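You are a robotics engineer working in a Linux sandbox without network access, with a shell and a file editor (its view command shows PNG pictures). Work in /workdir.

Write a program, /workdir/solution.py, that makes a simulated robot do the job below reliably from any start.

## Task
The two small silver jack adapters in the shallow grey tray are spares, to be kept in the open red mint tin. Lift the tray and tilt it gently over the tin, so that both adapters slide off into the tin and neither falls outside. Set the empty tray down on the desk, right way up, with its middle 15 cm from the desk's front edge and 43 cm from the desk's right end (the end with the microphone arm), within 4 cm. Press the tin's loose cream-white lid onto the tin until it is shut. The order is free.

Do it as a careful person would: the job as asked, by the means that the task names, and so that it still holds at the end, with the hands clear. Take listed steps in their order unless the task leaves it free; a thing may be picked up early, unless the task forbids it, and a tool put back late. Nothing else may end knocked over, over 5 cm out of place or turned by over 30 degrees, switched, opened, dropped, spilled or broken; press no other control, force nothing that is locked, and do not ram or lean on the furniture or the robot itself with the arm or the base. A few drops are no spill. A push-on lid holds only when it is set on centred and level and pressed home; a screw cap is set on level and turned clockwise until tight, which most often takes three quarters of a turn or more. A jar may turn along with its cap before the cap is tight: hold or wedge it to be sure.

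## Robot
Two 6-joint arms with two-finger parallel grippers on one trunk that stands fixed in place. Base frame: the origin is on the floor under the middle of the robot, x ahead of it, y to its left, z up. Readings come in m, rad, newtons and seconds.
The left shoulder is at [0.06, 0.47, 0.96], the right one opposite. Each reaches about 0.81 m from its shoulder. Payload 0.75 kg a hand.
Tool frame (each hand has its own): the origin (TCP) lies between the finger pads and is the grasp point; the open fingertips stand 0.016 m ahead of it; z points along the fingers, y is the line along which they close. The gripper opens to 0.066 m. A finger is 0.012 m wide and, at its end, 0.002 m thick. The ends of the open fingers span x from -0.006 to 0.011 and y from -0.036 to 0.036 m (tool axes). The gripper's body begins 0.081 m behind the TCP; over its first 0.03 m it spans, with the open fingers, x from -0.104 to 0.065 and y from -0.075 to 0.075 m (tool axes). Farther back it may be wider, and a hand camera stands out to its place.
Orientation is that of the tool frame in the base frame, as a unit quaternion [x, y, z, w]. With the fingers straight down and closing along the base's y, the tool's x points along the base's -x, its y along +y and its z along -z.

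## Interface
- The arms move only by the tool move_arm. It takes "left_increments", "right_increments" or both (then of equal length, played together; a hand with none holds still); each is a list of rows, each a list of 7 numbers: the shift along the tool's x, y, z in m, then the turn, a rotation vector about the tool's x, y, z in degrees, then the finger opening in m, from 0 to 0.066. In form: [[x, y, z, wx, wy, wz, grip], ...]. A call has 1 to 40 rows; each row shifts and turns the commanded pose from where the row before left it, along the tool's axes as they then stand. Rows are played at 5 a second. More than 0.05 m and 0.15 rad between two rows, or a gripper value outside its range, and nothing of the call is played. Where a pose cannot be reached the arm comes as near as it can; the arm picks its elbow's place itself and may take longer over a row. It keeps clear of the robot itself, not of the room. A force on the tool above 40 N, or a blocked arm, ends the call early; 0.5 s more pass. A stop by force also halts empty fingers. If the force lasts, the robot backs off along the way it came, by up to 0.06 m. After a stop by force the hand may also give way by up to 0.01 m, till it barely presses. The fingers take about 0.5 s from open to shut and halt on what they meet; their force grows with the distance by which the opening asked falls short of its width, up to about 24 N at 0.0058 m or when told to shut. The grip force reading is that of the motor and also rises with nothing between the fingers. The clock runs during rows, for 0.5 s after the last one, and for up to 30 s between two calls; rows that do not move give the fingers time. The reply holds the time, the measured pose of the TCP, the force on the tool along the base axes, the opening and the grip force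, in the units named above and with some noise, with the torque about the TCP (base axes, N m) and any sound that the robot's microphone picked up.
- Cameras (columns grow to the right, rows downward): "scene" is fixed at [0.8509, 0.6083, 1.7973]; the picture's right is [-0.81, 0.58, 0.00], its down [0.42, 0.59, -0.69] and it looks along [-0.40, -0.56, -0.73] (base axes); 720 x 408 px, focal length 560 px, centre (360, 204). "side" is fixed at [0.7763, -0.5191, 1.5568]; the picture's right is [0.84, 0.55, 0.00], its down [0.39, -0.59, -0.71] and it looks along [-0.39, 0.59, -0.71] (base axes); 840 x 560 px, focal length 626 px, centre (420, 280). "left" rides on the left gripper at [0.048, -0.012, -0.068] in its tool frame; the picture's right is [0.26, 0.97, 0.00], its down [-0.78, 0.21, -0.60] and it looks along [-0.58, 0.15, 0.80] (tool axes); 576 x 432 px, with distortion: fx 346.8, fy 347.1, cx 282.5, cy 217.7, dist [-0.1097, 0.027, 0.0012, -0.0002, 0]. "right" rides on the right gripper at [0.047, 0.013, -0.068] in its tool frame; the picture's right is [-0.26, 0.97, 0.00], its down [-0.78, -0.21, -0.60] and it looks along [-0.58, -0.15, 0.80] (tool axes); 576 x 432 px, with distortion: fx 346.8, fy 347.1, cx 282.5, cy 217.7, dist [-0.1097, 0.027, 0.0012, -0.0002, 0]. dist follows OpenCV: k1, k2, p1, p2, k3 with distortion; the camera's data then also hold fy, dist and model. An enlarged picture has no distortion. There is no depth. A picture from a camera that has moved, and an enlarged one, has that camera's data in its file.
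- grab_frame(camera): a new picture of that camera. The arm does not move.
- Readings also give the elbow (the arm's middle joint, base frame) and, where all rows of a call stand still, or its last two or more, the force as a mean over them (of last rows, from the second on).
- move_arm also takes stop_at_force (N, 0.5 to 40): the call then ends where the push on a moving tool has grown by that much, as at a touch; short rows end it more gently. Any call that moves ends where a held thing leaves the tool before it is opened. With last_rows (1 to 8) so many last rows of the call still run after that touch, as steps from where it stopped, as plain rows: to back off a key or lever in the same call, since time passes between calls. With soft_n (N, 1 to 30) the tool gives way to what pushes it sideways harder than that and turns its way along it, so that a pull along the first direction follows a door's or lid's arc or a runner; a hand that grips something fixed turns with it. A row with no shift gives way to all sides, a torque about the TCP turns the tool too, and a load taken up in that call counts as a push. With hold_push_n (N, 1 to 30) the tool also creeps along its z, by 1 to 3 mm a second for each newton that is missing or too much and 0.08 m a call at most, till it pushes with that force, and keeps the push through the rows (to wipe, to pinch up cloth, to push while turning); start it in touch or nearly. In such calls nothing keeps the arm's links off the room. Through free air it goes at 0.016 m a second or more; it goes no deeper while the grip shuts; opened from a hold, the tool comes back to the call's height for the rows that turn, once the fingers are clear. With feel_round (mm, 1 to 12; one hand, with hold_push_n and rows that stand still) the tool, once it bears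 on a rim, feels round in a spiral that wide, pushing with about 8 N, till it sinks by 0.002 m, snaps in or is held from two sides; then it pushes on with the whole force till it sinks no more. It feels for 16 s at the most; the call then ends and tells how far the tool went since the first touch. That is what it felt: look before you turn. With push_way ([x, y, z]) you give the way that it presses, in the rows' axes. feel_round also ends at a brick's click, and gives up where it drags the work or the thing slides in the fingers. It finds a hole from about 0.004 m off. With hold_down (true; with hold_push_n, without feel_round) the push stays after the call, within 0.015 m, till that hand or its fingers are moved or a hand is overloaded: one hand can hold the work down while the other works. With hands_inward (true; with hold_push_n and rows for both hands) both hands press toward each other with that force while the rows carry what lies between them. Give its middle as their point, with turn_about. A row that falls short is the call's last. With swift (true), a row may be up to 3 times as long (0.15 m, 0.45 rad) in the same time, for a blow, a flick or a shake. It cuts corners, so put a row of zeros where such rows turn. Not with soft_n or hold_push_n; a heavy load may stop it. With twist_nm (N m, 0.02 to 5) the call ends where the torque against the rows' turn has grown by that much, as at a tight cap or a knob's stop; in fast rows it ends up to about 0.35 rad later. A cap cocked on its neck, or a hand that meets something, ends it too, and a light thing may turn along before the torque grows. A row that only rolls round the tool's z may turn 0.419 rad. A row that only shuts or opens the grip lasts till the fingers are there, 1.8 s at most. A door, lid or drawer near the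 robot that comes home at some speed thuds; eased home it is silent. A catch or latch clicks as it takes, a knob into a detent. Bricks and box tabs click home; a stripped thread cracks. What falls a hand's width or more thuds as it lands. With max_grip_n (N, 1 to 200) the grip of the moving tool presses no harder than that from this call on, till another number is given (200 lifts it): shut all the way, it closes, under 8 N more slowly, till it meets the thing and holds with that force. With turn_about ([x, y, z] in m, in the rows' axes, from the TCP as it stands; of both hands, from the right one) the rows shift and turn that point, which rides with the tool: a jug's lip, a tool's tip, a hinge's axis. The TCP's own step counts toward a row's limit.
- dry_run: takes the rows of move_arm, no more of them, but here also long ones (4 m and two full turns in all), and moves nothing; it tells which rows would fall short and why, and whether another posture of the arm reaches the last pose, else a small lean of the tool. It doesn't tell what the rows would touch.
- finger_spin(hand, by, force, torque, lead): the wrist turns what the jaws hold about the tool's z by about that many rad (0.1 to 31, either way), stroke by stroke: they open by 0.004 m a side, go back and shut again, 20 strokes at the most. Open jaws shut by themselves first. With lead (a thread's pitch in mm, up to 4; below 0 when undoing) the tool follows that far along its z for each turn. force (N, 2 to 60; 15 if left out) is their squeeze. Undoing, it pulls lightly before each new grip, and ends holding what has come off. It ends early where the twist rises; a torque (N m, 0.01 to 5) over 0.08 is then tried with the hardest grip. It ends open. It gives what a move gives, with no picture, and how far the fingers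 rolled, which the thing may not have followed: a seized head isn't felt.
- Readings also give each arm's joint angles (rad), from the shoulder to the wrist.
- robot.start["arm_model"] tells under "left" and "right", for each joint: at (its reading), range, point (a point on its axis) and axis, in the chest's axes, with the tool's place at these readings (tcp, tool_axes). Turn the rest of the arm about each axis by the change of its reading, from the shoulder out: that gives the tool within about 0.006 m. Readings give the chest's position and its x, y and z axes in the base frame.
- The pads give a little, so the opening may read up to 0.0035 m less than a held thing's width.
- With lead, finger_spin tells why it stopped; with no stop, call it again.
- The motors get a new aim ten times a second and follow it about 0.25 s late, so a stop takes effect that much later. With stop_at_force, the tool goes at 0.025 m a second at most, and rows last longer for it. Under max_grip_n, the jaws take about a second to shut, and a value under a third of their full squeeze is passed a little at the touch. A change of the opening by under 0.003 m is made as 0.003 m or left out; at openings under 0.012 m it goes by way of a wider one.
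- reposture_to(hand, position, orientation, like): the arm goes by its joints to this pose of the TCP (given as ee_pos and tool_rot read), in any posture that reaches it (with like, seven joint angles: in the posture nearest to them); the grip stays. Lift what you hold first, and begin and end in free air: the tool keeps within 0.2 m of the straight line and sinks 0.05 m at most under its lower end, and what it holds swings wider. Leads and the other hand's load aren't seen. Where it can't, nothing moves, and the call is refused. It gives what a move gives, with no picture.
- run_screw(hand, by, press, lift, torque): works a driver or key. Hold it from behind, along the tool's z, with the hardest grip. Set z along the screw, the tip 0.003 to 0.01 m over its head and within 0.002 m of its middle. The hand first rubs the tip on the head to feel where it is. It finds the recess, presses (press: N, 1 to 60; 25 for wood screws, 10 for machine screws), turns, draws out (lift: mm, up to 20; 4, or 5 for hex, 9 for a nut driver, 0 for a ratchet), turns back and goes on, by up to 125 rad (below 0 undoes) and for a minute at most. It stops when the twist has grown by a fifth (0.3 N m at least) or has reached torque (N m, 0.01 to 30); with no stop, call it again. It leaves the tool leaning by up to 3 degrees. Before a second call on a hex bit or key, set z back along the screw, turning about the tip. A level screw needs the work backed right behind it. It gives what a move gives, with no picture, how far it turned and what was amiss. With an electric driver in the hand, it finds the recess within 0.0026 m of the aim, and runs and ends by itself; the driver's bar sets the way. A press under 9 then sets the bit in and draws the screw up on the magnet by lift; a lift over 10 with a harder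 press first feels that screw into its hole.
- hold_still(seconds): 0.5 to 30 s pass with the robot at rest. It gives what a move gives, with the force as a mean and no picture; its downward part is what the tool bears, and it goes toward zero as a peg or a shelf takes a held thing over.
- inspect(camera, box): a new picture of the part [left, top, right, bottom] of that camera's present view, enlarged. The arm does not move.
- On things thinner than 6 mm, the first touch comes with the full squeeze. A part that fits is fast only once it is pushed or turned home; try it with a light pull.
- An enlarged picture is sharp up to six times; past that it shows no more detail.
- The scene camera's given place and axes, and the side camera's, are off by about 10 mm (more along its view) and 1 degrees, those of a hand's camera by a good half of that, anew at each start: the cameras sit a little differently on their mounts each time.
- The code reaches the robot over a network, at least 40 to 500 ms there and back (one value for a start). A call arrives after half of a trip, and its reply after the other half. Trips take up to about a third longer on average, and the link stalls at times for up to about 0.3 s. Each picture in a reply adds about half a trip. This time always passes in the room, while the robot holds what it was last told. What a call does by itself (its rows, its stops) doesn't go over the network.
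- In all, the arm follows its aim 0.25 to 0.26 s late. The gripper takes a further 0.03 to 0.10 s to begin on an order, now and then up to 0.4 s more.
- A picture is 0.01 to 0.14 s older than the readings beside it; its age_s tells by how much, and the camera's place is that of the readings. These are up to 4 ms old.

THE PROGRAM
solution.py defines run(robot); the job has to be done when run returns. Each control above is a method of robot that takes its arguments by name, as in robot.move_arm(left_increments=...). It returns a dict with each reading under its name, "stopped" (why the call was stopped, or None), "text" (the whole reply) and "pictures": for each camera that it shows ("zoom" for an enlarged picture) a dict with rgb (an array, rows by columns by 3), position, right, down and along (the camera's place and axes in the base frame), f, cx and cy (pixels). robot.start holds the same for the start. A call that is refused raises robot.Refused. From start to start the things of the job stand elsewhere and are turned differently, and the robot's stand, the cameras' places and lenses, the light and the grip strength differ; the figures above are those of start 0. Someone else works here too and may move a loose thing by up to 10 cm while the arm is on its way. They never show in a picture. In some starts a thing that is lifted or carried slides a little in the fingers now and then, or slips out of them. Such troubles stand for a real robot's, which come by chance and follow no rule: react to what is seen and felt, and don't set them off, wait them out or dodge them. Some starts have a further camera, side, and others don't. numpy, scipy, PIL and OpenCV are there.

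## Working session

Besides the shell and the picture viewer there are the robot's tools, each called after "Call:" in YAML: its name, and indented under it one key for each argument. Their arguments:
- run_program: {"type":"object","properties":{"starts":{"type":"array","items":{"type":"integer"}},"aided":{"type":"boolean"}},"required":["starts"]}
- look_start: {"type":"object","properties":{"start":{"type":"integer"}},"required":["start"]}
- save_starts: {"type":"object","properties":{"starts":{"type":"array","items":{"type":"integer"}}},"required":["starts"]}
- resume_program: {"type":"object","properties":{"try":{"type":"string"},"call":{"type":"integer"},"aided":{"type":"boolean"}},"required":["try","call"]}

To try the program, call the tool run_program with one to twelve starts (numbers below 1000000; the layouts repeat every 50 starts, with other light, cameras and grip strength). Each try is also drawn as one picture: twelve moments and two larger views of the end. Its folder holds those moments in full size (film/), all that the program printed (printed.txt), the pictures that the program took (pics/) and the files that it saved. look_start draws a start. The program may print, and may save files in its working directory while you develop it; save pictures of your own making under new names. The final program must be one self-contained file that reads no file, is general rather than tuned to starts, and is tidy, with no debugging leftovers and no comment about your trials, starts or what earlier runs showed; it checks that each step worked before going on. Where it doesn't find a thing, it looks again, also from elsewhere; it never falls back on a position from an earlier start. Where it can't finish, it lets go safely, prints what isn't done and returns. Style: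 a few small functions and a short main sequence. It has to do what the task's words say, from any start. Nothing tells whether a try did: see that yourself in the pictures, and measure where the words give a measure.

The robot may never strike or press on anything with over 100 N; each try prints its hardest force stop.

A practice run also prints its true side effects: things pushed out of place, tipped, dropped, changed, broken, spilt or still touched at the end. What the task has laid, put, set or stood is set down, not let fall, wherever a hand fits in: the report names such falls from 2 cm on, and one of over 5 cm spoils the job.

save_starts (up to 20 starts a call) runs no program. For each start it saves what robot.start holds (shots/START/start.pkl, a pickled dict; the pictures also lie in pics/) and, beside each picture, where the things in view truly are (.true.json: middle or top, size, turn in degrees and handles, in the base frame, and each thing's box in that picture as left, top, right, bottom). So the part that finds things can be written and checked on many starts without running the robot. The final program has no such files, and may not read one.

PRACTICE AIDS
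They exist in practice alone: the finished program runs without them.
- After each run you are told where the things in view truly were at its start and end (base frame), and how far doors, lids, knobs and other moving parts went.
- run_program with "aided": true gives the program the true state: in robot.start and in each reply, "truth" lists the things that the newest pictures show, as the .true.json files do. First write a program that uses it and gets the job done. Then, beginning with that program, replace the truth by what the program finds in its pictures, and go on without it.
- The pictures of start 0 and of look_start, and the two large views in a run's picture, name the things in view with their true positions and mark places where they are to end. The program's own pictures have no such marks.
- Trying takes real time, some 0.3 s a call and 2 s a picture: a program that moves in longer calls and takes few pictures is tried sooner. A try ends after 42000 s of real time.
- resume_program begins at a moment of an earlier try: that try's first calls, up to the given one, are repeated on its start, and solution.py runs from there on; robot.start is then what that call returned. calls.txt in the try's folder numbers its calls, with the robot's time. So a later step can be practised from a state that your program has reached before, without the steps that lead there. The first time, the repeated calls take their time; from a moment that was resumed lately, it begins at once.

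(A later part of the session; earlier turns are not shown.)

```bash
cd /workdir; cat src/e_job.py
```

```text
# ---------------------------------------------------------------- the job

TRAY_GOAL = shift(0.15, 0.43)  # from the desk's front right corner
TRAY_TURN = turn('z', 65)  # how the tray is turned at its goal
WORK = turn('z', 85)  # how the tin is turned while it is filled and shut
POUR_GRASP = pinch(-(TRAY.length - TRAY_WALL) / 2, 0, TRAY_FLOOR + 0.012, -90, -25)
# Views of the desk: its front edge's angle above the camera's axis, and the way from its end.
DESK_VIEWS = ((28, 0.25), (30, 0.23), (26, 0.25), (32, 0.21),
              (28, 0.21), (24, 0.29), (34, 0.23), (30, 0.3))
TILTS = (65, 70, 78, 86, 93, 100, 107, 114, 120)  # the tray's rim holds the adapters back till late
LEANS = (10, 20, 30, 40, 50)
WALLS = (0, 90, 180, 270)


def end_grasp(z, flip, lean, skew=0):
    """A grasp across the tin or its lid, near one end so that the camera sees past it."""
    return turn('z', flip) @ pinch(-0.02, 0, z, skew, lean)


def wall_grasp(shape, thickness, z, wall, flip, lean):
    """A pinch of the wall at the heading wall; on the tin past its middle, to clear the next."""
    across = shape.width if wall % 180 else shape.length
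    past = 0.008 * np.sign(flip) if shape is TIN else 0
    return turn('z', wall) @ pinch((across - thickness) / 2, past, z, flip, lean)


def tipped(angle):
    """The tray tilted toward its lip (the wall at +y), with that at y = 0 and its foot at z = 0."""
    tray = turn('x', -angle)
    low = apply(tray, TRAY.hulls[0])[:, 2].min()
    lip = apply(tray, (0, TRAY.width / 2 - TRAY_WALL, TRAY.height))
    return shift(0, -lip[1], -low) @ tray


def pouring(angle, along=None):
    """The tray's pose in the tin's frame, with the adapter that is due to leave over the opening.

    The one farther from the lip comes to lie on the other and leaves first.
    """
    first, second = along or (0, 0)
    x = first + (second - first) * np.interp(angle, (100, 114), (0.2, 0.8))
    gap = np.interp(angle, (65, 86), (0.032, 0.015))
    return shift(-x, -0.011, TIN.height + gap) @ tipped(angle)


def pour_way(tray, tin, angle):
    """The tray's way from the desk to above the tin; it is tilted by the angle while still low."""
    lip = tray @ inv(tipped(0))
    return [*(LIFT @ lip @ tipped(a) for a in (0, angle / 2, angle)),
            shift(z=0.1) @ lip @ tipped(angle), tin @ pouring(angle)]


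class Job(Handler):
    """The steps of the job. Each raises Trouble unless it worked, and may then be tried again."""

    def __init__(self, robot):
        super().__init__(robot)
        self.faults = Trouble, robot.Refused, ValueError, cv2.error  # a picture may be unusable
        self.goal = None  # the tray's
        self.along = None  # where the adapters were last seen in the tray
        self.tilted = False  # whether pouring has begun
        self.both_in = False  # whether both adapters have been seen in the tin

    @property
    def emptied(self):
        return self.tilted and self.along is None

    @property
    def lid_on_tin(self):
        return self.at['lid'][2, 3] > DESK + 0.03

    # ------------------------------------------------------------ finding the things

    def survey(self):
        """Calibrate the hands' cameras; find the tray and its goal, the lid and the tin."""
        for side, xs in (('right', (0.19, 0.23, 0.15)), ('left', (0.29, 0.25, 0.33))):
            self.arms[side].calibrate(hand(x, -0.21 * SIGN[side], 1.08, -20, 5) for x in xs)
        self.search(self.arms['right'], TRAY, 0.25, shift(0.45, -0.13, DESK) @ TRAY_TURN)
        self.goal = self.measure_desk()
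        self.front = shift(*self.goal[:3, 3]) @ shift(-0.15, 0.115)
        front, arm = self.front[0, 3], self.use('left')
        self.search(arm, LID, 0.2, shift(front + 0.1, 0.15, DESK))
        self.search(arm, TIN, 0.25, shift(front + 0.18, 0.05, DESK))
        self.examine(arm, LID)

    def view_desk(self, corner, pitch, aside, least, slack):
        """The tray and the desk's corner in one view, aimed by where the corner should be."""
        arm, x, y, height = self.use('right'), 0.1, corner[1, 3] + aside, 0.44
        ahead = height * np.tan(np.arctan2(corner[0, 3] - x, height) + np.radians(pitch))
        self.park(arm)
        arm.opening = 0
        arm.move(arm.aimed((x, y, DESK + height), (x + ahead, y, DESK)), rest=3)
        tray, picture = find(arm, TRAY, self.at['tray'], 0.14, least), arm.look()
        if abs(picture.height(tray) - picture.height(shift(z=DESK - 0.005))) > slack:
            raise Trouble('the tray is not seen at the height of the desk')
        return tray, desk_corner(picture, tray)

    def measure_desk(self):
        """The tray's goal, from two views of the desk that agree and a close one of the tray."""
        corner, ways = shift(-0.16, -0.54) @ self.at['tray'], []
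        for limits, view in product(((0.65, 0.013), (0.55, 0.022)), DESK_VIEWS):
            with suppress(Trouble):
                tray, corner = self.view_desk(corner, *view, *limits)
                way = (TRAY_GOAL - inv(corner) @ tray)[:2, 3]
                if any(norm(way - earlier) < 0.012 for earlier in ways):
                    return shift(*self.at['tray'][:2, 3] + way, DESK) @ TRAY_TURN
                self.examine_tray()
                ways.append(way)
        raise Trouble('the tray and the edges of the desk are not seen together')

    def examine_tray(self):
        """See from close by where the tray stands and what lies in it."""
        arm = self.use('right')
        T = facing(self.examine(arm, TRAY), TRAY_TURN)
        self.at['tray'] = facing(self.at['tray'], T)
        self.along = adapters_along(arm.look(TRAY, T, 0.005), T)

    # ------------------------------------------------------------ placing the tray and the tin

    def tray_plans(self):
        """Ways to take the tray to its goal; best by a short wall, where no adapter rolls."""
        way = [LIFT @ LIFT @ self.goal, self.goal]
        for lean, wall, flip in product((20, 35, 50), WALLS, (90, -90)):
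            grasp = wall_grasp(TRAY, TRAY_WALL, TRAY_FLOOR + 0.012, wall, flip, lean)
            yield Plan('right', grasp, TRAY_WALL, way, lean + wall % 180)

    def place_tray(self):
        """Shift the tray until it is seen at its goal."""
        for _ in range(4):
            self.examine_tray()
            miss = inv(self.goal) @ self.at['tray']
            if norm(miss[:2, 3]) < 0.022 and (self.emptied or abs(heading(miss)) < 12):
                return
            self.carry(TRAY, self.tray_plans, 0.01)
        raise Trouble('the tray does not get to its goal')

    def bother(self, tin):
        """How hard it is to fill and shut the tin at a pose: 0 at best, inf if impossible."""
        tin = facing(tin, WORK)
        lid = ON_TIN @ tin @ end_grasp(0.011, 180, 30)
        crowding = max(0.17 - apart(tin, self.at['tray']), 0.115 - apart(tin, self.at['lid']), 0)
        if abs(heading(tin) - heading(WORK)) > 12 or tin[0, 3] < 0.4 or crowding > 0.035:
            return np.inf
        return (600 * crowding + self.strain('left', LIFT @ lid, lid)
                + self.strain('right', *(tin @ pouring(a) @ POUR_GRASP for a in TILTS[1::4])))

    def tin_plans(self):
        """Ways to take the tin, across it or else by a wall, to the place of least bother."""
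        ys = sorted(np.arange(-0.1, 0.07, 0.01), key=abs)
        places = [shift(x, y, DESK) @ WORK for x in (0.43, 0.455) for y in ys]
        bother, work = min(((self.bother(T), T) for T in places), key=lambda pair: pair[0])
        goals = work, work @ turn('z', 180)
        for skew, lean, side, goal in product((0, 12, -12), LEANS, SIGN, goals):
            way, cost = [LIFT @ goal, goal], lean + 2 * abs(skew) + bother
            for flip in (0, 180):
                yield Plan(side, end_grasp(0.052, flip, lean, skew), TIN.width, way, cost)
            for wall, flip in product(WALLS, (90 + skew, -90 + skew)):
                grasp = wall_grasp(TIN, TIN_WALL, 0.062, wall, flip, lean)
                yield Plan(side, grasp, TIN_WALL, way, cost + 40)

    def ready_tin(self):
        """Bring the tin to where both arms reach it well."""
        for _ in range(4):
            if self.bother(self.at['tin']) < 25:
                self.examine(self.use('left'), TIN)
                if self.bother(self.at['tin']) < 25:
                    return
            self.carry(TIN, self.tin_plans)
        raise Trouble('the tin does not get to a good place')

    # ------------------------------------------------------------ pouring

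    def pour_plans(self):
        """The one way to take the tray for pouring."""
        tray, tin = self.at['tray'], facing(self.at['tin'], WORK)
        return [Plan('right', POUR_GRASP, TRAY_WALL, pour_way(tray, tin, TILTS[0]))]

    def pour(self):
        """Tilt the tray over the tin and set it down again."""
        self.ready_tin()
        arm, tin = self.use('right'), facing(self.at['tin'], WORK)
        arm.move(arm.viewpoint(tin @ shift(z=TIN.height / 2)), rest=2)
        tin = level(find(arm, TIN, tin, 0.06))
        _, home = self.take(TRAY, self.pour_plans)
        self.tilted = True
        tin, grasp = self.tilt_tray(home, shift(z=(home - tin)[2, 3] + 0.01) @ tin)
        tin = shift(z=0.02) @ tin
        way = tin @ pouring(TILTS[-1], self.along), *pour_way(home, tin, 90)[::-1]
        arm.follow(*(T @ grasp for T in way))
        arm.put(home @ grasp)

    def adapter_plans(self, place):
        """Ways to take an adapter from the desk to a place."""
        for lean, flip, goal in product(LEANS[:3], (0, 180), (place, place @ turn('z', 180))):
            grasp = turn('z', flip) @ pinch(0, 0, 0.011, 0, lean)
            yield Plan('right', grasp, ADAPTER.width, [LIFT @ goal, goal], lean)

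    def gather(self):
        """Lay adapters that have fallen on the desk back into the tray, side by side."""
        arm = self.use('right')
        for _ in range(2):
            try:
                self.search(arm, ADAPTER, 0.25, self.at['tray'], self.at['tin'])
            except Trouble:
                return
            self.examine_tray()
            place = self.at['tray'] @ shift(np.clip(np.mean(self.along or 0), -0.04, 0.04))
            self.carry(ADAPTER, partial(self.adapter_plans, place))

    def fill_tin(self):
        """Pour until both adapters are seen in the tin, or none is left on the tray or the desk."""
        if self.tilted:
            self.gather()
        self.place_tray()
        if not self.emptied:
            self.pour()
            self.examine_tray()
            self.both_in = self.emptied and self.look_into_tin()
            if not self.both_in:
                raise Trouble('the adapters are not both seen in the tin')

    def watch_tin(self, angle):
        """The tin as the left camera sees it from where a tray with that tilt is not edge-on."""
        arm, near = self.arms['left'], facing(self.at['tin'], WORK)
        eye = (0.24, 0.15, 0.24) if angle < 90 else (0.19, 0.2, 0.21)
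        arm.move(arm.aimed(apply(near, eye), apply(near, (0, -0.025, 0.155))), rest=2)
        tin = find(arm, TIN, near, 0.05)
        if apart(tin, near) > 0.03:
            raise Trouble('the tin has been moved')
        return tin

    def tilt_tray(self, home, tin):
        """Tilt the held tray step by step, each time until the left camera sees it in its place.

        Returns the tin's pose and the grasp on the tray as they then hold for the right arm.
        """
        arm, grasp = self.arms['right'], POUR_GRASP
        self.watch_tin(TILTS[0])
        arm.lift()
        arm.follow(*(T @ grasp for T in pour_way(home, tin, TILTS[0])[1:]))
        for angle in TILTS:
            aim, span = pouring(angle, self.along), 0.03 if angle < 75 else 0.015
            for tolerance in (0.008, 0.01, 0.012, 0.015):
                arm.nudge(tin @ aim @ grasp, speed=0.05 if angle < 80 else 0.025)
                arm.settle(tin @ aim @ grasp, within=0.003)
                seen = self.watch_tin(angle)
                guess = seen @ inv(tin) @ arm.pose @ inv(grasp)
                tray = inv(seen) @ sight(self.arms['left'], TILTED_TRAY, guess, 0.3, span,
                                         turns=(-10, 0, 10, 20), axis='x')
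                tin = shift(*(arm.pose - tin @ tray @ grasp)[:3, 3]) @ tin
                grasp = inv(tin @ tray) @ arm.pose
                if norm((tray - aim)[:3, 3]) < tolerance:
                    break
            else:
                raise Trouble('the tray does not get to its place over the tin')
        return tin, grasp

    def look_into_tin(self):
        """Whether both adapters are seen in the tin from straight above."""
        tin = self.at['tin']
        arm, yaw = (self.use('right'), 0) if tin[1, 3] < 0.02 else (self.use('left'), 180)
        view, rings = arm.viewpoint(tin @ shift(z=TIN.height / 2)), 0
        arm.opening = OPEN
        arm.move(view, rest=0)
        for aside in (0, 0.01, -0.01):
            camera = shift(*tin[:3, 3] + (aside, 0, 0.22)) @ turn('z', yaw) @ turn('x', 180)
            above = camera @ inv(arm.mount)
            if rings < 4 and stretch(arm.side, view, above) < np.inf:
                arm.move(above)
                arm.settle(above, 0.004, 0.01)
                arm.move(rest=2)
                with suppress(Trouble):
                    tin = sight(arm, TIN, tin, 0.5, 0.025)
                    rings = dark_rings(arm.look(TIN, tin), tin)
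        arm.move(view, rest=0)
        return rings >= 4

    # ------------------------------------------------------------ shutting the tin

    def lid_plans(self):
        """Ways to take the lid, from the desk or from the tin, to above the tin."""
        above = LIFT @ (self.at['lid'] if self.lid_on_tin else ON_TIN @ self.at['tin'])
        risen = shift(z=(above - self.at['lid'])[2, 3]) @ self.at['lid']
        for lean, flip in product(LEANS, (0, 180)):
            goal = facing(above, WORK) @ turn('z', 180 + flip)
            yield Plan('left', end_grasp(0.011, flip, lean), LID.width, [risen, goal], lean)

    def set_lid(self, plan, T):
        """Set the held lid on the tin, steered by the camera's view of both. Returns its pose."""
        arm, sunk = self.arms['left'], shift(z=(T - self.at['lid'])[2, 3])
        grasp = inv(sight(arm, HELD_LID, arm.pose @ inv(plan.grasp), 0.3, 0.008)) @ arm.pose
        tin, span = sunk @ plan.way[-1] @ inv(LIFT @ ON_TIN), 0.025
        backed_off = tin @ ON_TIN @ shift(z=0.008) @ grasp @ shift(z=-0.02)
        arm.follow(sunk @ plan.way[0] @ grasp, backed_off)
        for _ in range(5):
            arm.move(rest=2)
            lid = sight(arm, HELD_LID, arm.pose @ inv(grasp), 0.3, 0.006)
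            tin = sight(arm, SHADED_TIN, tin, 0.15, span, hidden=apply(lid, AROUND_LID))
            grasp, span = inv(lid) @ arm.pose, 0.008
            goal = tin @ ON_TIN @ shift(z=0.016) @ grasp
            miss = inv(goal @ inv(grasp)) @ lid
            if norm(miss[:2, 3]) < 0.0012 and miss[2, 3] < 0.006 and abs(heading(miss)) < 1.5:
                break
            arm.settle(goal, 0.001, 0.004)
        self.note(TIN, facing(tin, self.at['tin']), self.at['tin'])
        self.at['lid'] = ON_TIN @ self.at['tin']
        return arm.put(shift(z=-0.016) @ goal, within=0.0015) @ inv(grasp)

    def press_lid(self, lid):
        """Press on the lid's middle with the shut fingers."""
        arm = self.arms['left']
        arm.set_fingers(0)
        top = shift(*lid[:3, 3]) @ pinch(0, 0, LID.height + 0.011, -55, 25)
        arm.touch_down(top)
        arm.press()
        arm.settle(LIFT @ top, 0.005, 0.008)

    def shut_tin(self):
        """Set the lid on the tin and press until it snaps; one that lifts the tin is shut."""
        if not self.lid_on_tin:
            self.ready_tin()
            self.both_in = self.both_in or self.look_into_tin()
        self.homes.setdefault('tin', ('left', self.at['tin']))
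        plan, T = self.take(LID, self.lid_plans)
        arm = self.arms['left']
        standing, arm.snapped = arm.look(), False
        arm.lift()
        if self.lid_on_tin and red_unchanged(standing, arm.look()) > 0.8:
            arm.put(T @ plan.grasp)
            return
        self.press_lid(self.set_lid(plan, T))
        if not arm.snapped:
            raise Trouble('the lid is not heard to snap home')

    def return_plans(self, seen):
        """Ways to take the shut tin to its first place, or else a little short of it or turned."""
        home = reread(self.homes['tin'][1], seen, self.at['lid'])
        for short, angle in product((0, 0.012, 0.024, 0.034), (0, 10, -10, 20, -20)):
            goal = shift(-short) @ home @ turn('z', angle) @ ON_TIN
            way, cost = [LIFT @ goal, goal], 2000 * short + 3 * abs(angle)
            for lean, side, flip in product(LEANS, SIGN, (0, 180)):
                yield Plan(side, end_grasp(-0.002, flip, lean), LID.width, way, cost + lean)

    def tin_at_home(self, distance, angle):
        """Whether the shut tin stands near its first place, for the arm that saw it there."""
        side, home = self.homes['tin']
        self.examine(self.use(side), LID)
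        miss = inv(ON_TIN @ home) @ facing(self.at['lid'], home)
        return norm(miss[:3, 3]) < distance and abs(heading(miss)) < angle

    def return_tin(self):
        """Put the shut tin back where it stood, or as near to that as an arm reaches."""
        if not self.tin_at_home(0.02, 12):
            self.carry(LID, partial(self.return_plans, self.at['lid']))
            if not self.tin_at_home(0.042, 25):
                raise Trouble('the tin is not back in its place')

    # ------------------------------------------------------------ trouble

    def attempt(self, step, tries=10):
        """Do a step; after trouble, let go safely and try it anew."""
        for _ in range(tries):
            try:
                step()
                return True
            except self.faults as trouble:
                print(f'Trouble: {trouble}.')
                self.clear()
        return False

    def clear(self):
        """Free both hands and take them off the desk."""
        for arm in self.arms.values():
            for _ in range(3):
                with suppress(*self.faults):
                    arm.let_go()
                    self.park(arm)
                    break


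def run(robot):
    job = Job(robot)
    steps = [(job.survey, 'finding the things'),
             (job.fill_tin, 'pouring the adapters into the tin'),
             (job.place_tray, 'setting the tray down at its goal'),
             (job.shut_tin, 'shutting the tin'),
             (job.return_tin, 'putting the tin back')]
    try:
        while steps and job.attempt(steps[0][0]):
            steps.pop(0)
    finally:
        job.clear()
    if steps:
        print(f'Not done: {", ".join(name for _, name in steps)}.')
    elif job.both_in:
        print('The job is done.')
    else:
        print('All steps are done, but the adapters could not both be made out in the tin.')
```

```bash
cd /workdir; cat src/c_arm.py src/d_steps.py
```

```text
# ---------------------------------------------------------------- moving an arm

OPEN = 0.066
LIFT = shift(z=0.025)  # things are carried low, so that a slip does no harm
SIGN = {'left': -1, 'right': 1}
STRAIGHT = 49  # the elbow's angle below which the arm is hard to steer
# How far at least each joint's command leads it while its angle falls, and while it rises.
FRICTION = np.array([[-0.05, -1.7, -0.3, 0, -0.1, 0], [0.1, 0.5, 0.3, 0, 0.1, 0]])


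def shoulder(side):
    return np.array([0.06, -0.47 * SIGN[side], 0.96])


def tool_pose(side, q):
    """The tool pose of six joint angles."""
    return (shift(*shoulder(side)) @ turn('z', q[0]) @ turn('y', q[1]) @ shift(0.0596, 0, 0.3)
            @ turn('y', q[2]) @ shift(z=0.3) @ turn('z', q[3]) @ turn('y', q[4])
            @ turn('z', q[5]) @ shift(z=0.2))


def joint_angles(side, T):
    """The joint angles of a tool pose, with the elbow up and the wrist bent down."""
    wrist = apply(T, (0, 0, -0.2)) - shoulder(side)
    upper, offset = np.hypot(0.0596, 0.3), np.arctan2(0.0596, 0.3)
    bend = np.arccos(np.clip((wrist @ wrist - upper ** 2 - 0.09) / (0.6 * upper), -1, 1))
    lift = (np.arctan2(norm(wrist[:2]), wrist[2]) - offset
            - np.arctan2(0.3 * np.sin(bend), upper + 0.3 * np.cos(bend)))
    arm = np.degrees([np.arctan2(wrist[1], wrist[0]), lift, bend + offset])
    M = (turn('z', arm[0]) @ turn('y', arm[1] + arm[2])).T @ T
    return np.r_[arm, np.degrees([np.arctan2(M[1, 2], M[0, 2]), np.arccos(np.clip(M[2, 2], -1, 1)),
                                  np.arctan2(M[2, 1], -M[2, 0])])]


def forearm(side, T):
    """Points along the forearm and the wrist at a tool pose."""
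    q = joint_angles(side, T)
    elbow = apply(turn('z', q[0]) @ turn('y', q[1]), (0.0596, 0, 0.3)) + shoulder(side)
    wrist, palm = apply(T, [(0, 0, -0.2), (0, 0, -0.1)])
    return np.r_[np.linspace(elbow, wrist, 12), np.linspace(wrist, palm, 4)]


def stretch(side, *poses):
    """A cost for a straight elbow on a way through the poses; inf if they are out of range."""
    way = [poses[0]] + [T for A, B in zip(poses, poses[1:]) for T in between(A, B, 0.04)]
    q = np.array([joint_angles(side, T) for T in way])
    inside = (q > [-160, -95, 37, -160, 14, -160]) & (q < [160, 66, 170, 160, 120, 160])
    if inside.all() and np.all(np.abs(np.diff(q, axis=0)) < 60):
        return max(62 - q[:, 2].min(), 0) + 3 * max(STRAIGHT - q[:, 2].min(), 0)
    return np.inf


class Arm:
    """One arm with its gripper and its camera."""

    def __init__(self, robot, side):
        self.robot, self.side, self.reading = robot, side, robot.start
        self.command, self.opening = self.pose, OPEN
        self.trail = []  # the poses through which the held thing has been carried
        self.low = False  # whether the fingers are down among the things
        self.snapped = False  # whether a snap has been heard
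        self.lens = Picture(robot.start['pictures'][side])
        self.mount = self.given_mount = inv(self.pose) @ self.lens.pose

    @property
    def pose(self):
        return frame(Rotation.from_quat(self.reading[self.side + '_tool_rot']).as_matrix(),
                     self.reading[self.side + '_ee_pos'])

    @property
    def width(self):
        return self.reading[self.side + '_width']

    @property
    def push(self):
        """The upward force on the tool."""
        return self.reading[self.side + '_contact_force'][2]

    @property
    def joints(self):
        return joint_angles(self.side, self.pose)

    @property
    def lag(self):
        """How far each joint trails its command; the shoulder's lag grows as the tool rests."""
        return joint_angles(self.side, self.command) - self.joints

    @property
    def holding(self):
        return bool(self.trail) and self.width > 0.001

    def play(self, way, rest):
        """Command the poses of a way, then rest for some rows. Returns why it stopped early."""
        rows = []
        for T in way:
            step, self.command = inv(self.command) @ T, T
            rows.append([*step[:3, 3], *np.degrees(rotation_vector(step)), self.opening])
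        rows = np.array(rows + [[0] * 6 + [self.opening]] * rest).tolist()
        for k in range(0, len(rows), 40):
            self.reading = self.robot.move_arm(**{self.side + '_increments': rows[k:k + 40]})
            self.snapped |= 'snap' in self.reading['text'].partition('heard:')[2]
            if self.reading['stopped']:
                self.command = self.pose
                return self.reading['stopped']
            if 'out of reach' in self.reading['text']:
                self.anchor()
                break
        return None

    def anchor(self):
        """Command the present pose anew, since the robot has cut a move short."""
        self.command, side = self.pose, self.side
        with suppress(self.robot.Refused):
            self.reading = self.robot.reposture_to(
                hand=side, position=self.reading[side + '_ee_pos'],
                orientation=self.reading[side + '_tool_rot'],
                like=self.reading[side + '_joint angles'])

    def move(self, goal=None, speed=0.12, rest=1):
        """Move in a straight line. With a straight elbow, friction alone can read as a blow."""
        for _ in range(3):
            stop = self.play([] if goal is None else between(self.command, goal, speed / 5), rest)
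            if not stop:
                return
            if 'force' not in stop or self.joints[2] > STRAIGHT:
                break
        raise Trouble(f'the {self.side} arm has {stop}')

    def nudge(self, goal, speed=0.06):
        """Move to a goal nearby, commanding beyond it what the joints lose to sag and friction."""
        aim, lag = joint_angles(self.side, goal), self.lag
        lag = np.where(aim < self.joints - 0.12, np.minimum(lag, FRICTION[0]), lag)
        lag = np.where(aim > self.joints + 0.12, np.maximum(lag, FRICTION[1]), lag)
        self.move(tool_pose(self.side, aim + lag), speed=speed, rest=0)

    def follow(self, *poses):
        """Carry what the hand holds through the poses, and remember them for the way back."""
        for pose in poses:
            self.nudge(pose, speed=0.08)
            self.trail.append(pose)

    def settle(self, goal, within=0.0015, height=0.003):
        """Nudge the tool until it is read at the goal, or bears on something above it."""
        for _ in range(6):
            rise = (goal - self.pose)[2, 3]
            if (apart(goal, self.pose) < within and abs(rise) < height
                    and norm(rotation_vector(inv(self.pose) @ goal)) < 0.01 + 7 * within):
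                break
            if rise < 0 and self.lag[1] > 2:
                break
            self.nudge(goal)

    def sink(self, line, step):
        """Nudge the tool a step down the vertical through a pose. Returns how far it went."""
        height = self.pose[2, 3]
        self.nudge(shift(z=height - step - line[2, 3]) @ line)
        return height - self.pose[2, 3]

    def touch_down(self, goal, within=0.0015):
        """Come down on a goal whose height is roughly known, until the tool rests lightly."""
        self.low, sunk = True, []
        self.settle(shift(z=0.017) @ goal, within, height=0.005)
        while self.pose[2, 3] > goal[2, 3] - 0.03 and len(sunk) < 20:
            sunk.append(self.sink(goal, 0.004))
            early = max((self.pose - goal)[2, 3] - 0.006, 0)  # friction stalls it too
            stalled = len(sunk) > 1 and sum(sunk[-2:]) < 0.003 and self.lag[1] > 1.15 + 60 * early
            if stalled or self.push > 22:
                eased = self.joints + self.lag * 0.8 / max(self.lag[1], 0.8)
                return self.move(tool_pose(self.side, eased), rest=0)
        raise Trouble(f'the {self.side} hand feels nothing to rest on')

    def press(self):
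        """Push straight down on what the tool rests on; less hard once that has snapped home."""
        command, pose = self.command, self.pose
        with suppress(Trouble):  # a stop by force is a full press too
            for _ in range(10):
                if self.push < (20 if self.snapped else 32):
                    self.sink(pose, 0.008)
            self.move(rest=2)
            self.move(command, speed=0.06, rest=0)

    def set_fingers(self, opening):
        self.opening = opening
        self.move(rest=4)

    def grip(self, width):
        """Shut the fingers on a thing of a known width."""
        self.low = True
        self.set_fingers(0)
        if not 0.88 * width - 0.001 < self.width < 1.08 * width + 0.003:
            raise Trouble(f'the {self.side} hand has missed its grasp')
        self.trail = [self.pose]

    def lift(self, height=0.025):
        self.settle(shift(z=height) @ self.pose, within=0.005, height=0.005)
        self.move()

    def put(self, goal, within=0.004):
        """Set down what the hand holds and withdraw. Returns the pose in which it let go."""
        self.touch_down(goal, within)
        rest, self.trail = self.pose, []
        self.set_fingers(min(self.width + 0.025, OPEN))
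        self.settle(shift(z=0.03) @ rest, within=0.004, height=0.008)
        self.move(hover(rest))
        self.low = False
        return rest

    def let_go(self):
        """Take what the hand holds back the way it came and set it down; lift an empty hand."""
        if self.holding:
            for pose in [self.pose, *self.trail[::-1]]:
                self.nudge(LIFT @ pose, speed=0.08)
            self.put(self.trail[0])
        elif self.low and self.pose[2, 3] < 0.95:
            self.set_fingers(min(self.width + 0.025, OPEN))
            self.nudge(hover(self.pose))
        self.trail, self.low = [], False

    def look(self, shape=None, at=None, margin=0.02):
        """A picture from the hand's camera: all of its view, or enlarged on a shape at a pose."""
        if shape is None:
            data = self.robot.grab_frame(camera=self.side)['pictures'][self.side]
        else:
            self.lens.pose = self.pose @ self.mount
            pixels, size = self.lens.project(apply(at, shape.hulls[0])), self.lens.rgb.shape[1::-1]
            half = (np.ptp(pixels, axis=0) / 2 + margin * self.lens.scale(at)) / size
            half = np.multiply(size, np.clip(half.max(), 0.09, 0.5))
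            middle = np.clip((pixels.min(0) + pixels.max(0)) / 2, half, size - half)
            box = [int(x) for x in (*(middle - half), *(middle + half))]
            data = self.robot.inspect(camera=self.side, box=box)['pictures']['zoom']
        picture = Picture(data)
        picture.pose = picture.pose @ inv(self.given_mount) @ self.mount
        return picture

    def calibrate(self, poses):
        """Find how the camera truly sits on the hand, from the open fingers in its picture."""
        self.opening = OPEN
        for pose in poses:
            self.move(pose, rest=2)
            picture = self.look()
            tool, seen = fit_fingers(picture, self.pose, self.width)
            if seen > 0.7:
                self.mount = inv(tool) @ picture.pose
                return
        raise Trouble(f'the {self.side} camera does not make out its fingers')

    def viewpoint(self, T):
        """The pose from which the camera sees a thing from close by, clear of the fingers."""
        x, y, _ = T[:3, 3] - shoulder(self.side)
        lean = np.interp(np.hypot(x, y), (0.66, 0.78), (20, 35))
        tool = hand(0, 0, 0, np.degrees(np.arctan2(y, x)), lean)
        return shift(*(T[:3, 3] - apply(tool @ self.mount, (0, -0.035, 0.24)))) @ tool

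    def aimed(self, eye, target):
        """The pose that puts the camera at eye, with the target in the middle of its picture."""
        x, y, z = np.subtract(target, eye)
        camera = (shift(*eye) @ turn('z', np.degrees(np.arctan2(y, x)))
                  @ turn('y', np.degrees(np.arctan2(np.hypot(x, y), z))) @ turn('z', 90))
        return camera @ inv(self.mount)


# ---------------------------------------------------------------- handling things

DESK = 0.8  # the height of its top, roughly; each grasp and each setting down feels for it
ON_TIN = shift(z=TIN.height)
PARK = {'left': hand(0.24, 0.3, 1.02, -40, 10), 'right': hand(0.22, -0.28, 0.97, 40, 15)}
HAND_BODY = np.array([*product((-0.04, 0.04), (-0.075, 0.075), (-0.081, -0.11)),
                      *product((-0.104, 0.07), (-0.04, 0.04), (-0.07, -0.13))])
# The microphone hangs here, as seen from the front edge of the desk (Handler.front).
MICROPHONE = np.linspace((0.175, -0.16, 0.378), (0.208, -0.078, 0.455), 5)
# A way to move a thing: the arm, its pose in the thing's frame, the width between its fingers,
# the poses that the thing is to pass, and a cost for ranking.
Plan = namedtuple('Plan', 'side grasp width way cost', defaults=[0])


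def sight(arm, shape, guess, least, span=0.02, **options):
    """A thing's pose from an enlarged picture of the place where it should be."""
    T, seen = fit(arm.look(shape, guess, span + 0.01), shape, guess, span, **options)
    if seen < least:
        raise Trouble(f'the {shape.name} is not seen where it should be')
    return T


def find(arm, shape, near, radius, least=0.55):
    """A thing's pose, if it stands upright within a radius of near and in the camera's view."""
    picture = arm.look()
    if shape is ADAPTER:
        return spot_adapter(picture, near, radius)
    turns = range(0, 180, 10) if shape is TIN else (-5, 0, 5)
    for guess in (*spots(picture, shape, near, radius), near):
        wary = shape is LID and guess is not near  # other things are white too
        with suppress(Trouble):
            T = sight(arm, shape, guess, 0.8 if wary else least, 0.025, turns=turns)
            if tilt(T) < 15 and abs((T - near)[2, 3]) < 0.05:
                return facing(T, near)
    raise Trouble(f'the {shape.name} is not seen standing near its place')


class Handler:
    """Finds, grasps and carries things with the two arms."""

    def __init__(self, robot):
        self.arms = {side: Arm(robot, side) for side in SIGN}
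        self.at = {}  # where each thing was last seen
        self.homes = {}  # which arm first took each thing, and from where
        self.front = None  # a frame on the desk's front edge

    def note(self, shape, T, like):
        """Keep a seen pose, set level at the height of another."""
        self.at[shape.name] = shift(z=(like - T)[2, 3]) @ level(T)

    def park(self, arm):
        """Take an empty hand up and back, beside the desk's things."""
        if not np.allclose(arm.command, PARK[arm.side]):
            arm.opening = OPEN
            if arm.command[2, 3] < 0.92:
                arm.move(arm.viewpoint(shift(*arm.command[:2, 3], DESK + 0.02)), rest=0)
            arm.move(PARK[arm.side])

    def use(self, side):
        """An arm, once the other one is out of its way."""
        self.park(self.arms['left' if side == 'right' else 'right'])
        return self.arms[side]

    def search(self, arm, shape, radius, *places):
        """Look for a thing round some places, from above the robot and from several sides."""
        arm.opening, sign = OPEN, SIGN[arm.side]
        for aside, near in product((0, -0.1, 0.06), places):
            eye = 0.12, sign * (min(sign * near[1, 3], -0.07) + aside), 1.15
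            arm.move(arm.aimed(eye, near[:3, 3]), rest=2)
            with suppress(Trouble):
                return self.note(shape, find(arm, shape, near, radius), near)
        raise Trouble(f'the {shape.name} is not found')

    def examine(self, arm, shape):
        """A thing's pose as an arm sees it from close by; it is searched for if it is gone."""
        arm.opening = OPEN
        for _ in range(3):
            near = self.at[shape.name]
            arm.move(arm.viewpoint(near @ shift(z=shape.height / 2)), rest=2)
            try:
                T = find(arm, shape, near, 0.14)
            except Trouble:
                on_tin = [ON_TIN @ self.at['tin']] if shape is LID else []
                self.search(arm, shape, 0.25, shift(z=DESK - near[2, 3]) @ near, *on_tin)
                continue
            self.note(shape, T, near)
            if apart(T, near) < 0.05:
                return T
        raise Trouble(f'the {shape.name} is not seen from close by')

    def strain(self, side, *poses):
        """Like stretch, and inf too if the arm would meet the desk, its shelf or its gear."""
        x, y, z = np.vstack([apply(inv(self.front) @ T, HAND_BODY) for T in poses]).T
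        floor = np.select([x > 0.378, y > 0.43, x > 0.28], [0.18, 0.1, 0.06], 0.03)
        limb = np.vstack([forearm(side, T) for T in poses])
        gap = cdist(limb, apply(self.front, MICROPHONE)).min()
        if np.any(z < floor) or gap < 0.085:
            return np.inf
        return stretch(side, *poses) + 1000 * (max(x.max() - 0.355, 0) + max(0.1 - gap, 0))

    def choose(self, shape, plans):
        """The easiest of the plans, or None if none can be carried out."""
        T, best, least = self.at[shape.name], None, np.inf
        for plan in sorted(plans, key=lambda plan: plan.cost):
            if plan.cost < least:
                poses = [P @ plan.grasp for P in (T, LIFT @ T, *plan.way)]
                view = self.arms[plan.side].viewpoint(T)
                cost = plan.cost + 2 * self.strain(plan.side, view, hover(poses[0]), *poses)
                if cost < least:
                    best, least = plan, cost
        return best

    def confirm(self, shape, plans):
        """An arm's easiest plan once it has seen the thing from close by, and the pose it saw."""
        first = self.choose(shape, plans()) or next(iter(plans()))
        for side in dict.fromkeys(plan.side for plan in (first, *plans())):
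            T = self.examine(self.use(side), shape)
            plan = self.choose(shape, (plan for plan in plans() if plan.side == side))
            if plan:
                return plan, T
        raise Trouble(f'the {shape.name} is out of reach')

    def take(self, shape, plans):
        """Grasp a thing by the easiest plan. Returns that and the pose it was seen in."""
        plan, T = self.confirm(shape, plans)
        arm = self.arms[plan.side]
        arm.opening = min(plan.width + 0.028, OPEN)
        if shape is ADAPTER:
            arm.move(hover(T @ plan.grasp) @ shift(0.03), rest=2)
            with suppress(Trouble):
                T = find(arm, shape, T, 0.03)
        else:
            arm.move(hover(T @ plan.grasp), rest=2)
            T = sight(arm, shape, T, 0.15 if shape is TRAY else 0.3, 0.015, sway=0.02)
        if (self.at[shape.name] @ plan.grasp)[2, 3] < DESK + 0.04:
            arm.touch_down(shift(z=DESK - T[2, 3]) @ T @ plan.grasp)
            T = shift(z=(arm.pose - T @ plan.grasp)[2, 3]) @ T
        else:
            arm.settle(shift(z=0.03) @ T @ plan.grasp, height=0.006)
            arm.settle(T @ plan.grasp)
        arm.grip(plan.width)
        self.homes.setdefault(shape.name, (plan.side, self.at[shape.name]))
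        return plan, T

    def carry(self, shape, plans, height=0.025):
        """Move a thing low over the desk. If it slips out, it is looked for below the hand."""
        plan, T = self.take(shape, plans)
        arm, start, goal = self.arms[plan.side], self.at[shape.name], plan.way[-1]
        T = shift(*(goal - T)[:2, 3]) @ T @ turn('z', heading(goal) - heading(start))
        try:
            arm.lift(height)
            arm.follow(shift(z=height) @ T @ plan.grasp)
            arm.put(T @ plan.grasp)
        except Trouble:
            if not arm.holding:
                self.note(shape, arm.pose @ inv(plan.grasp), start)
            raise
        self.at[shape.name] = goal
```

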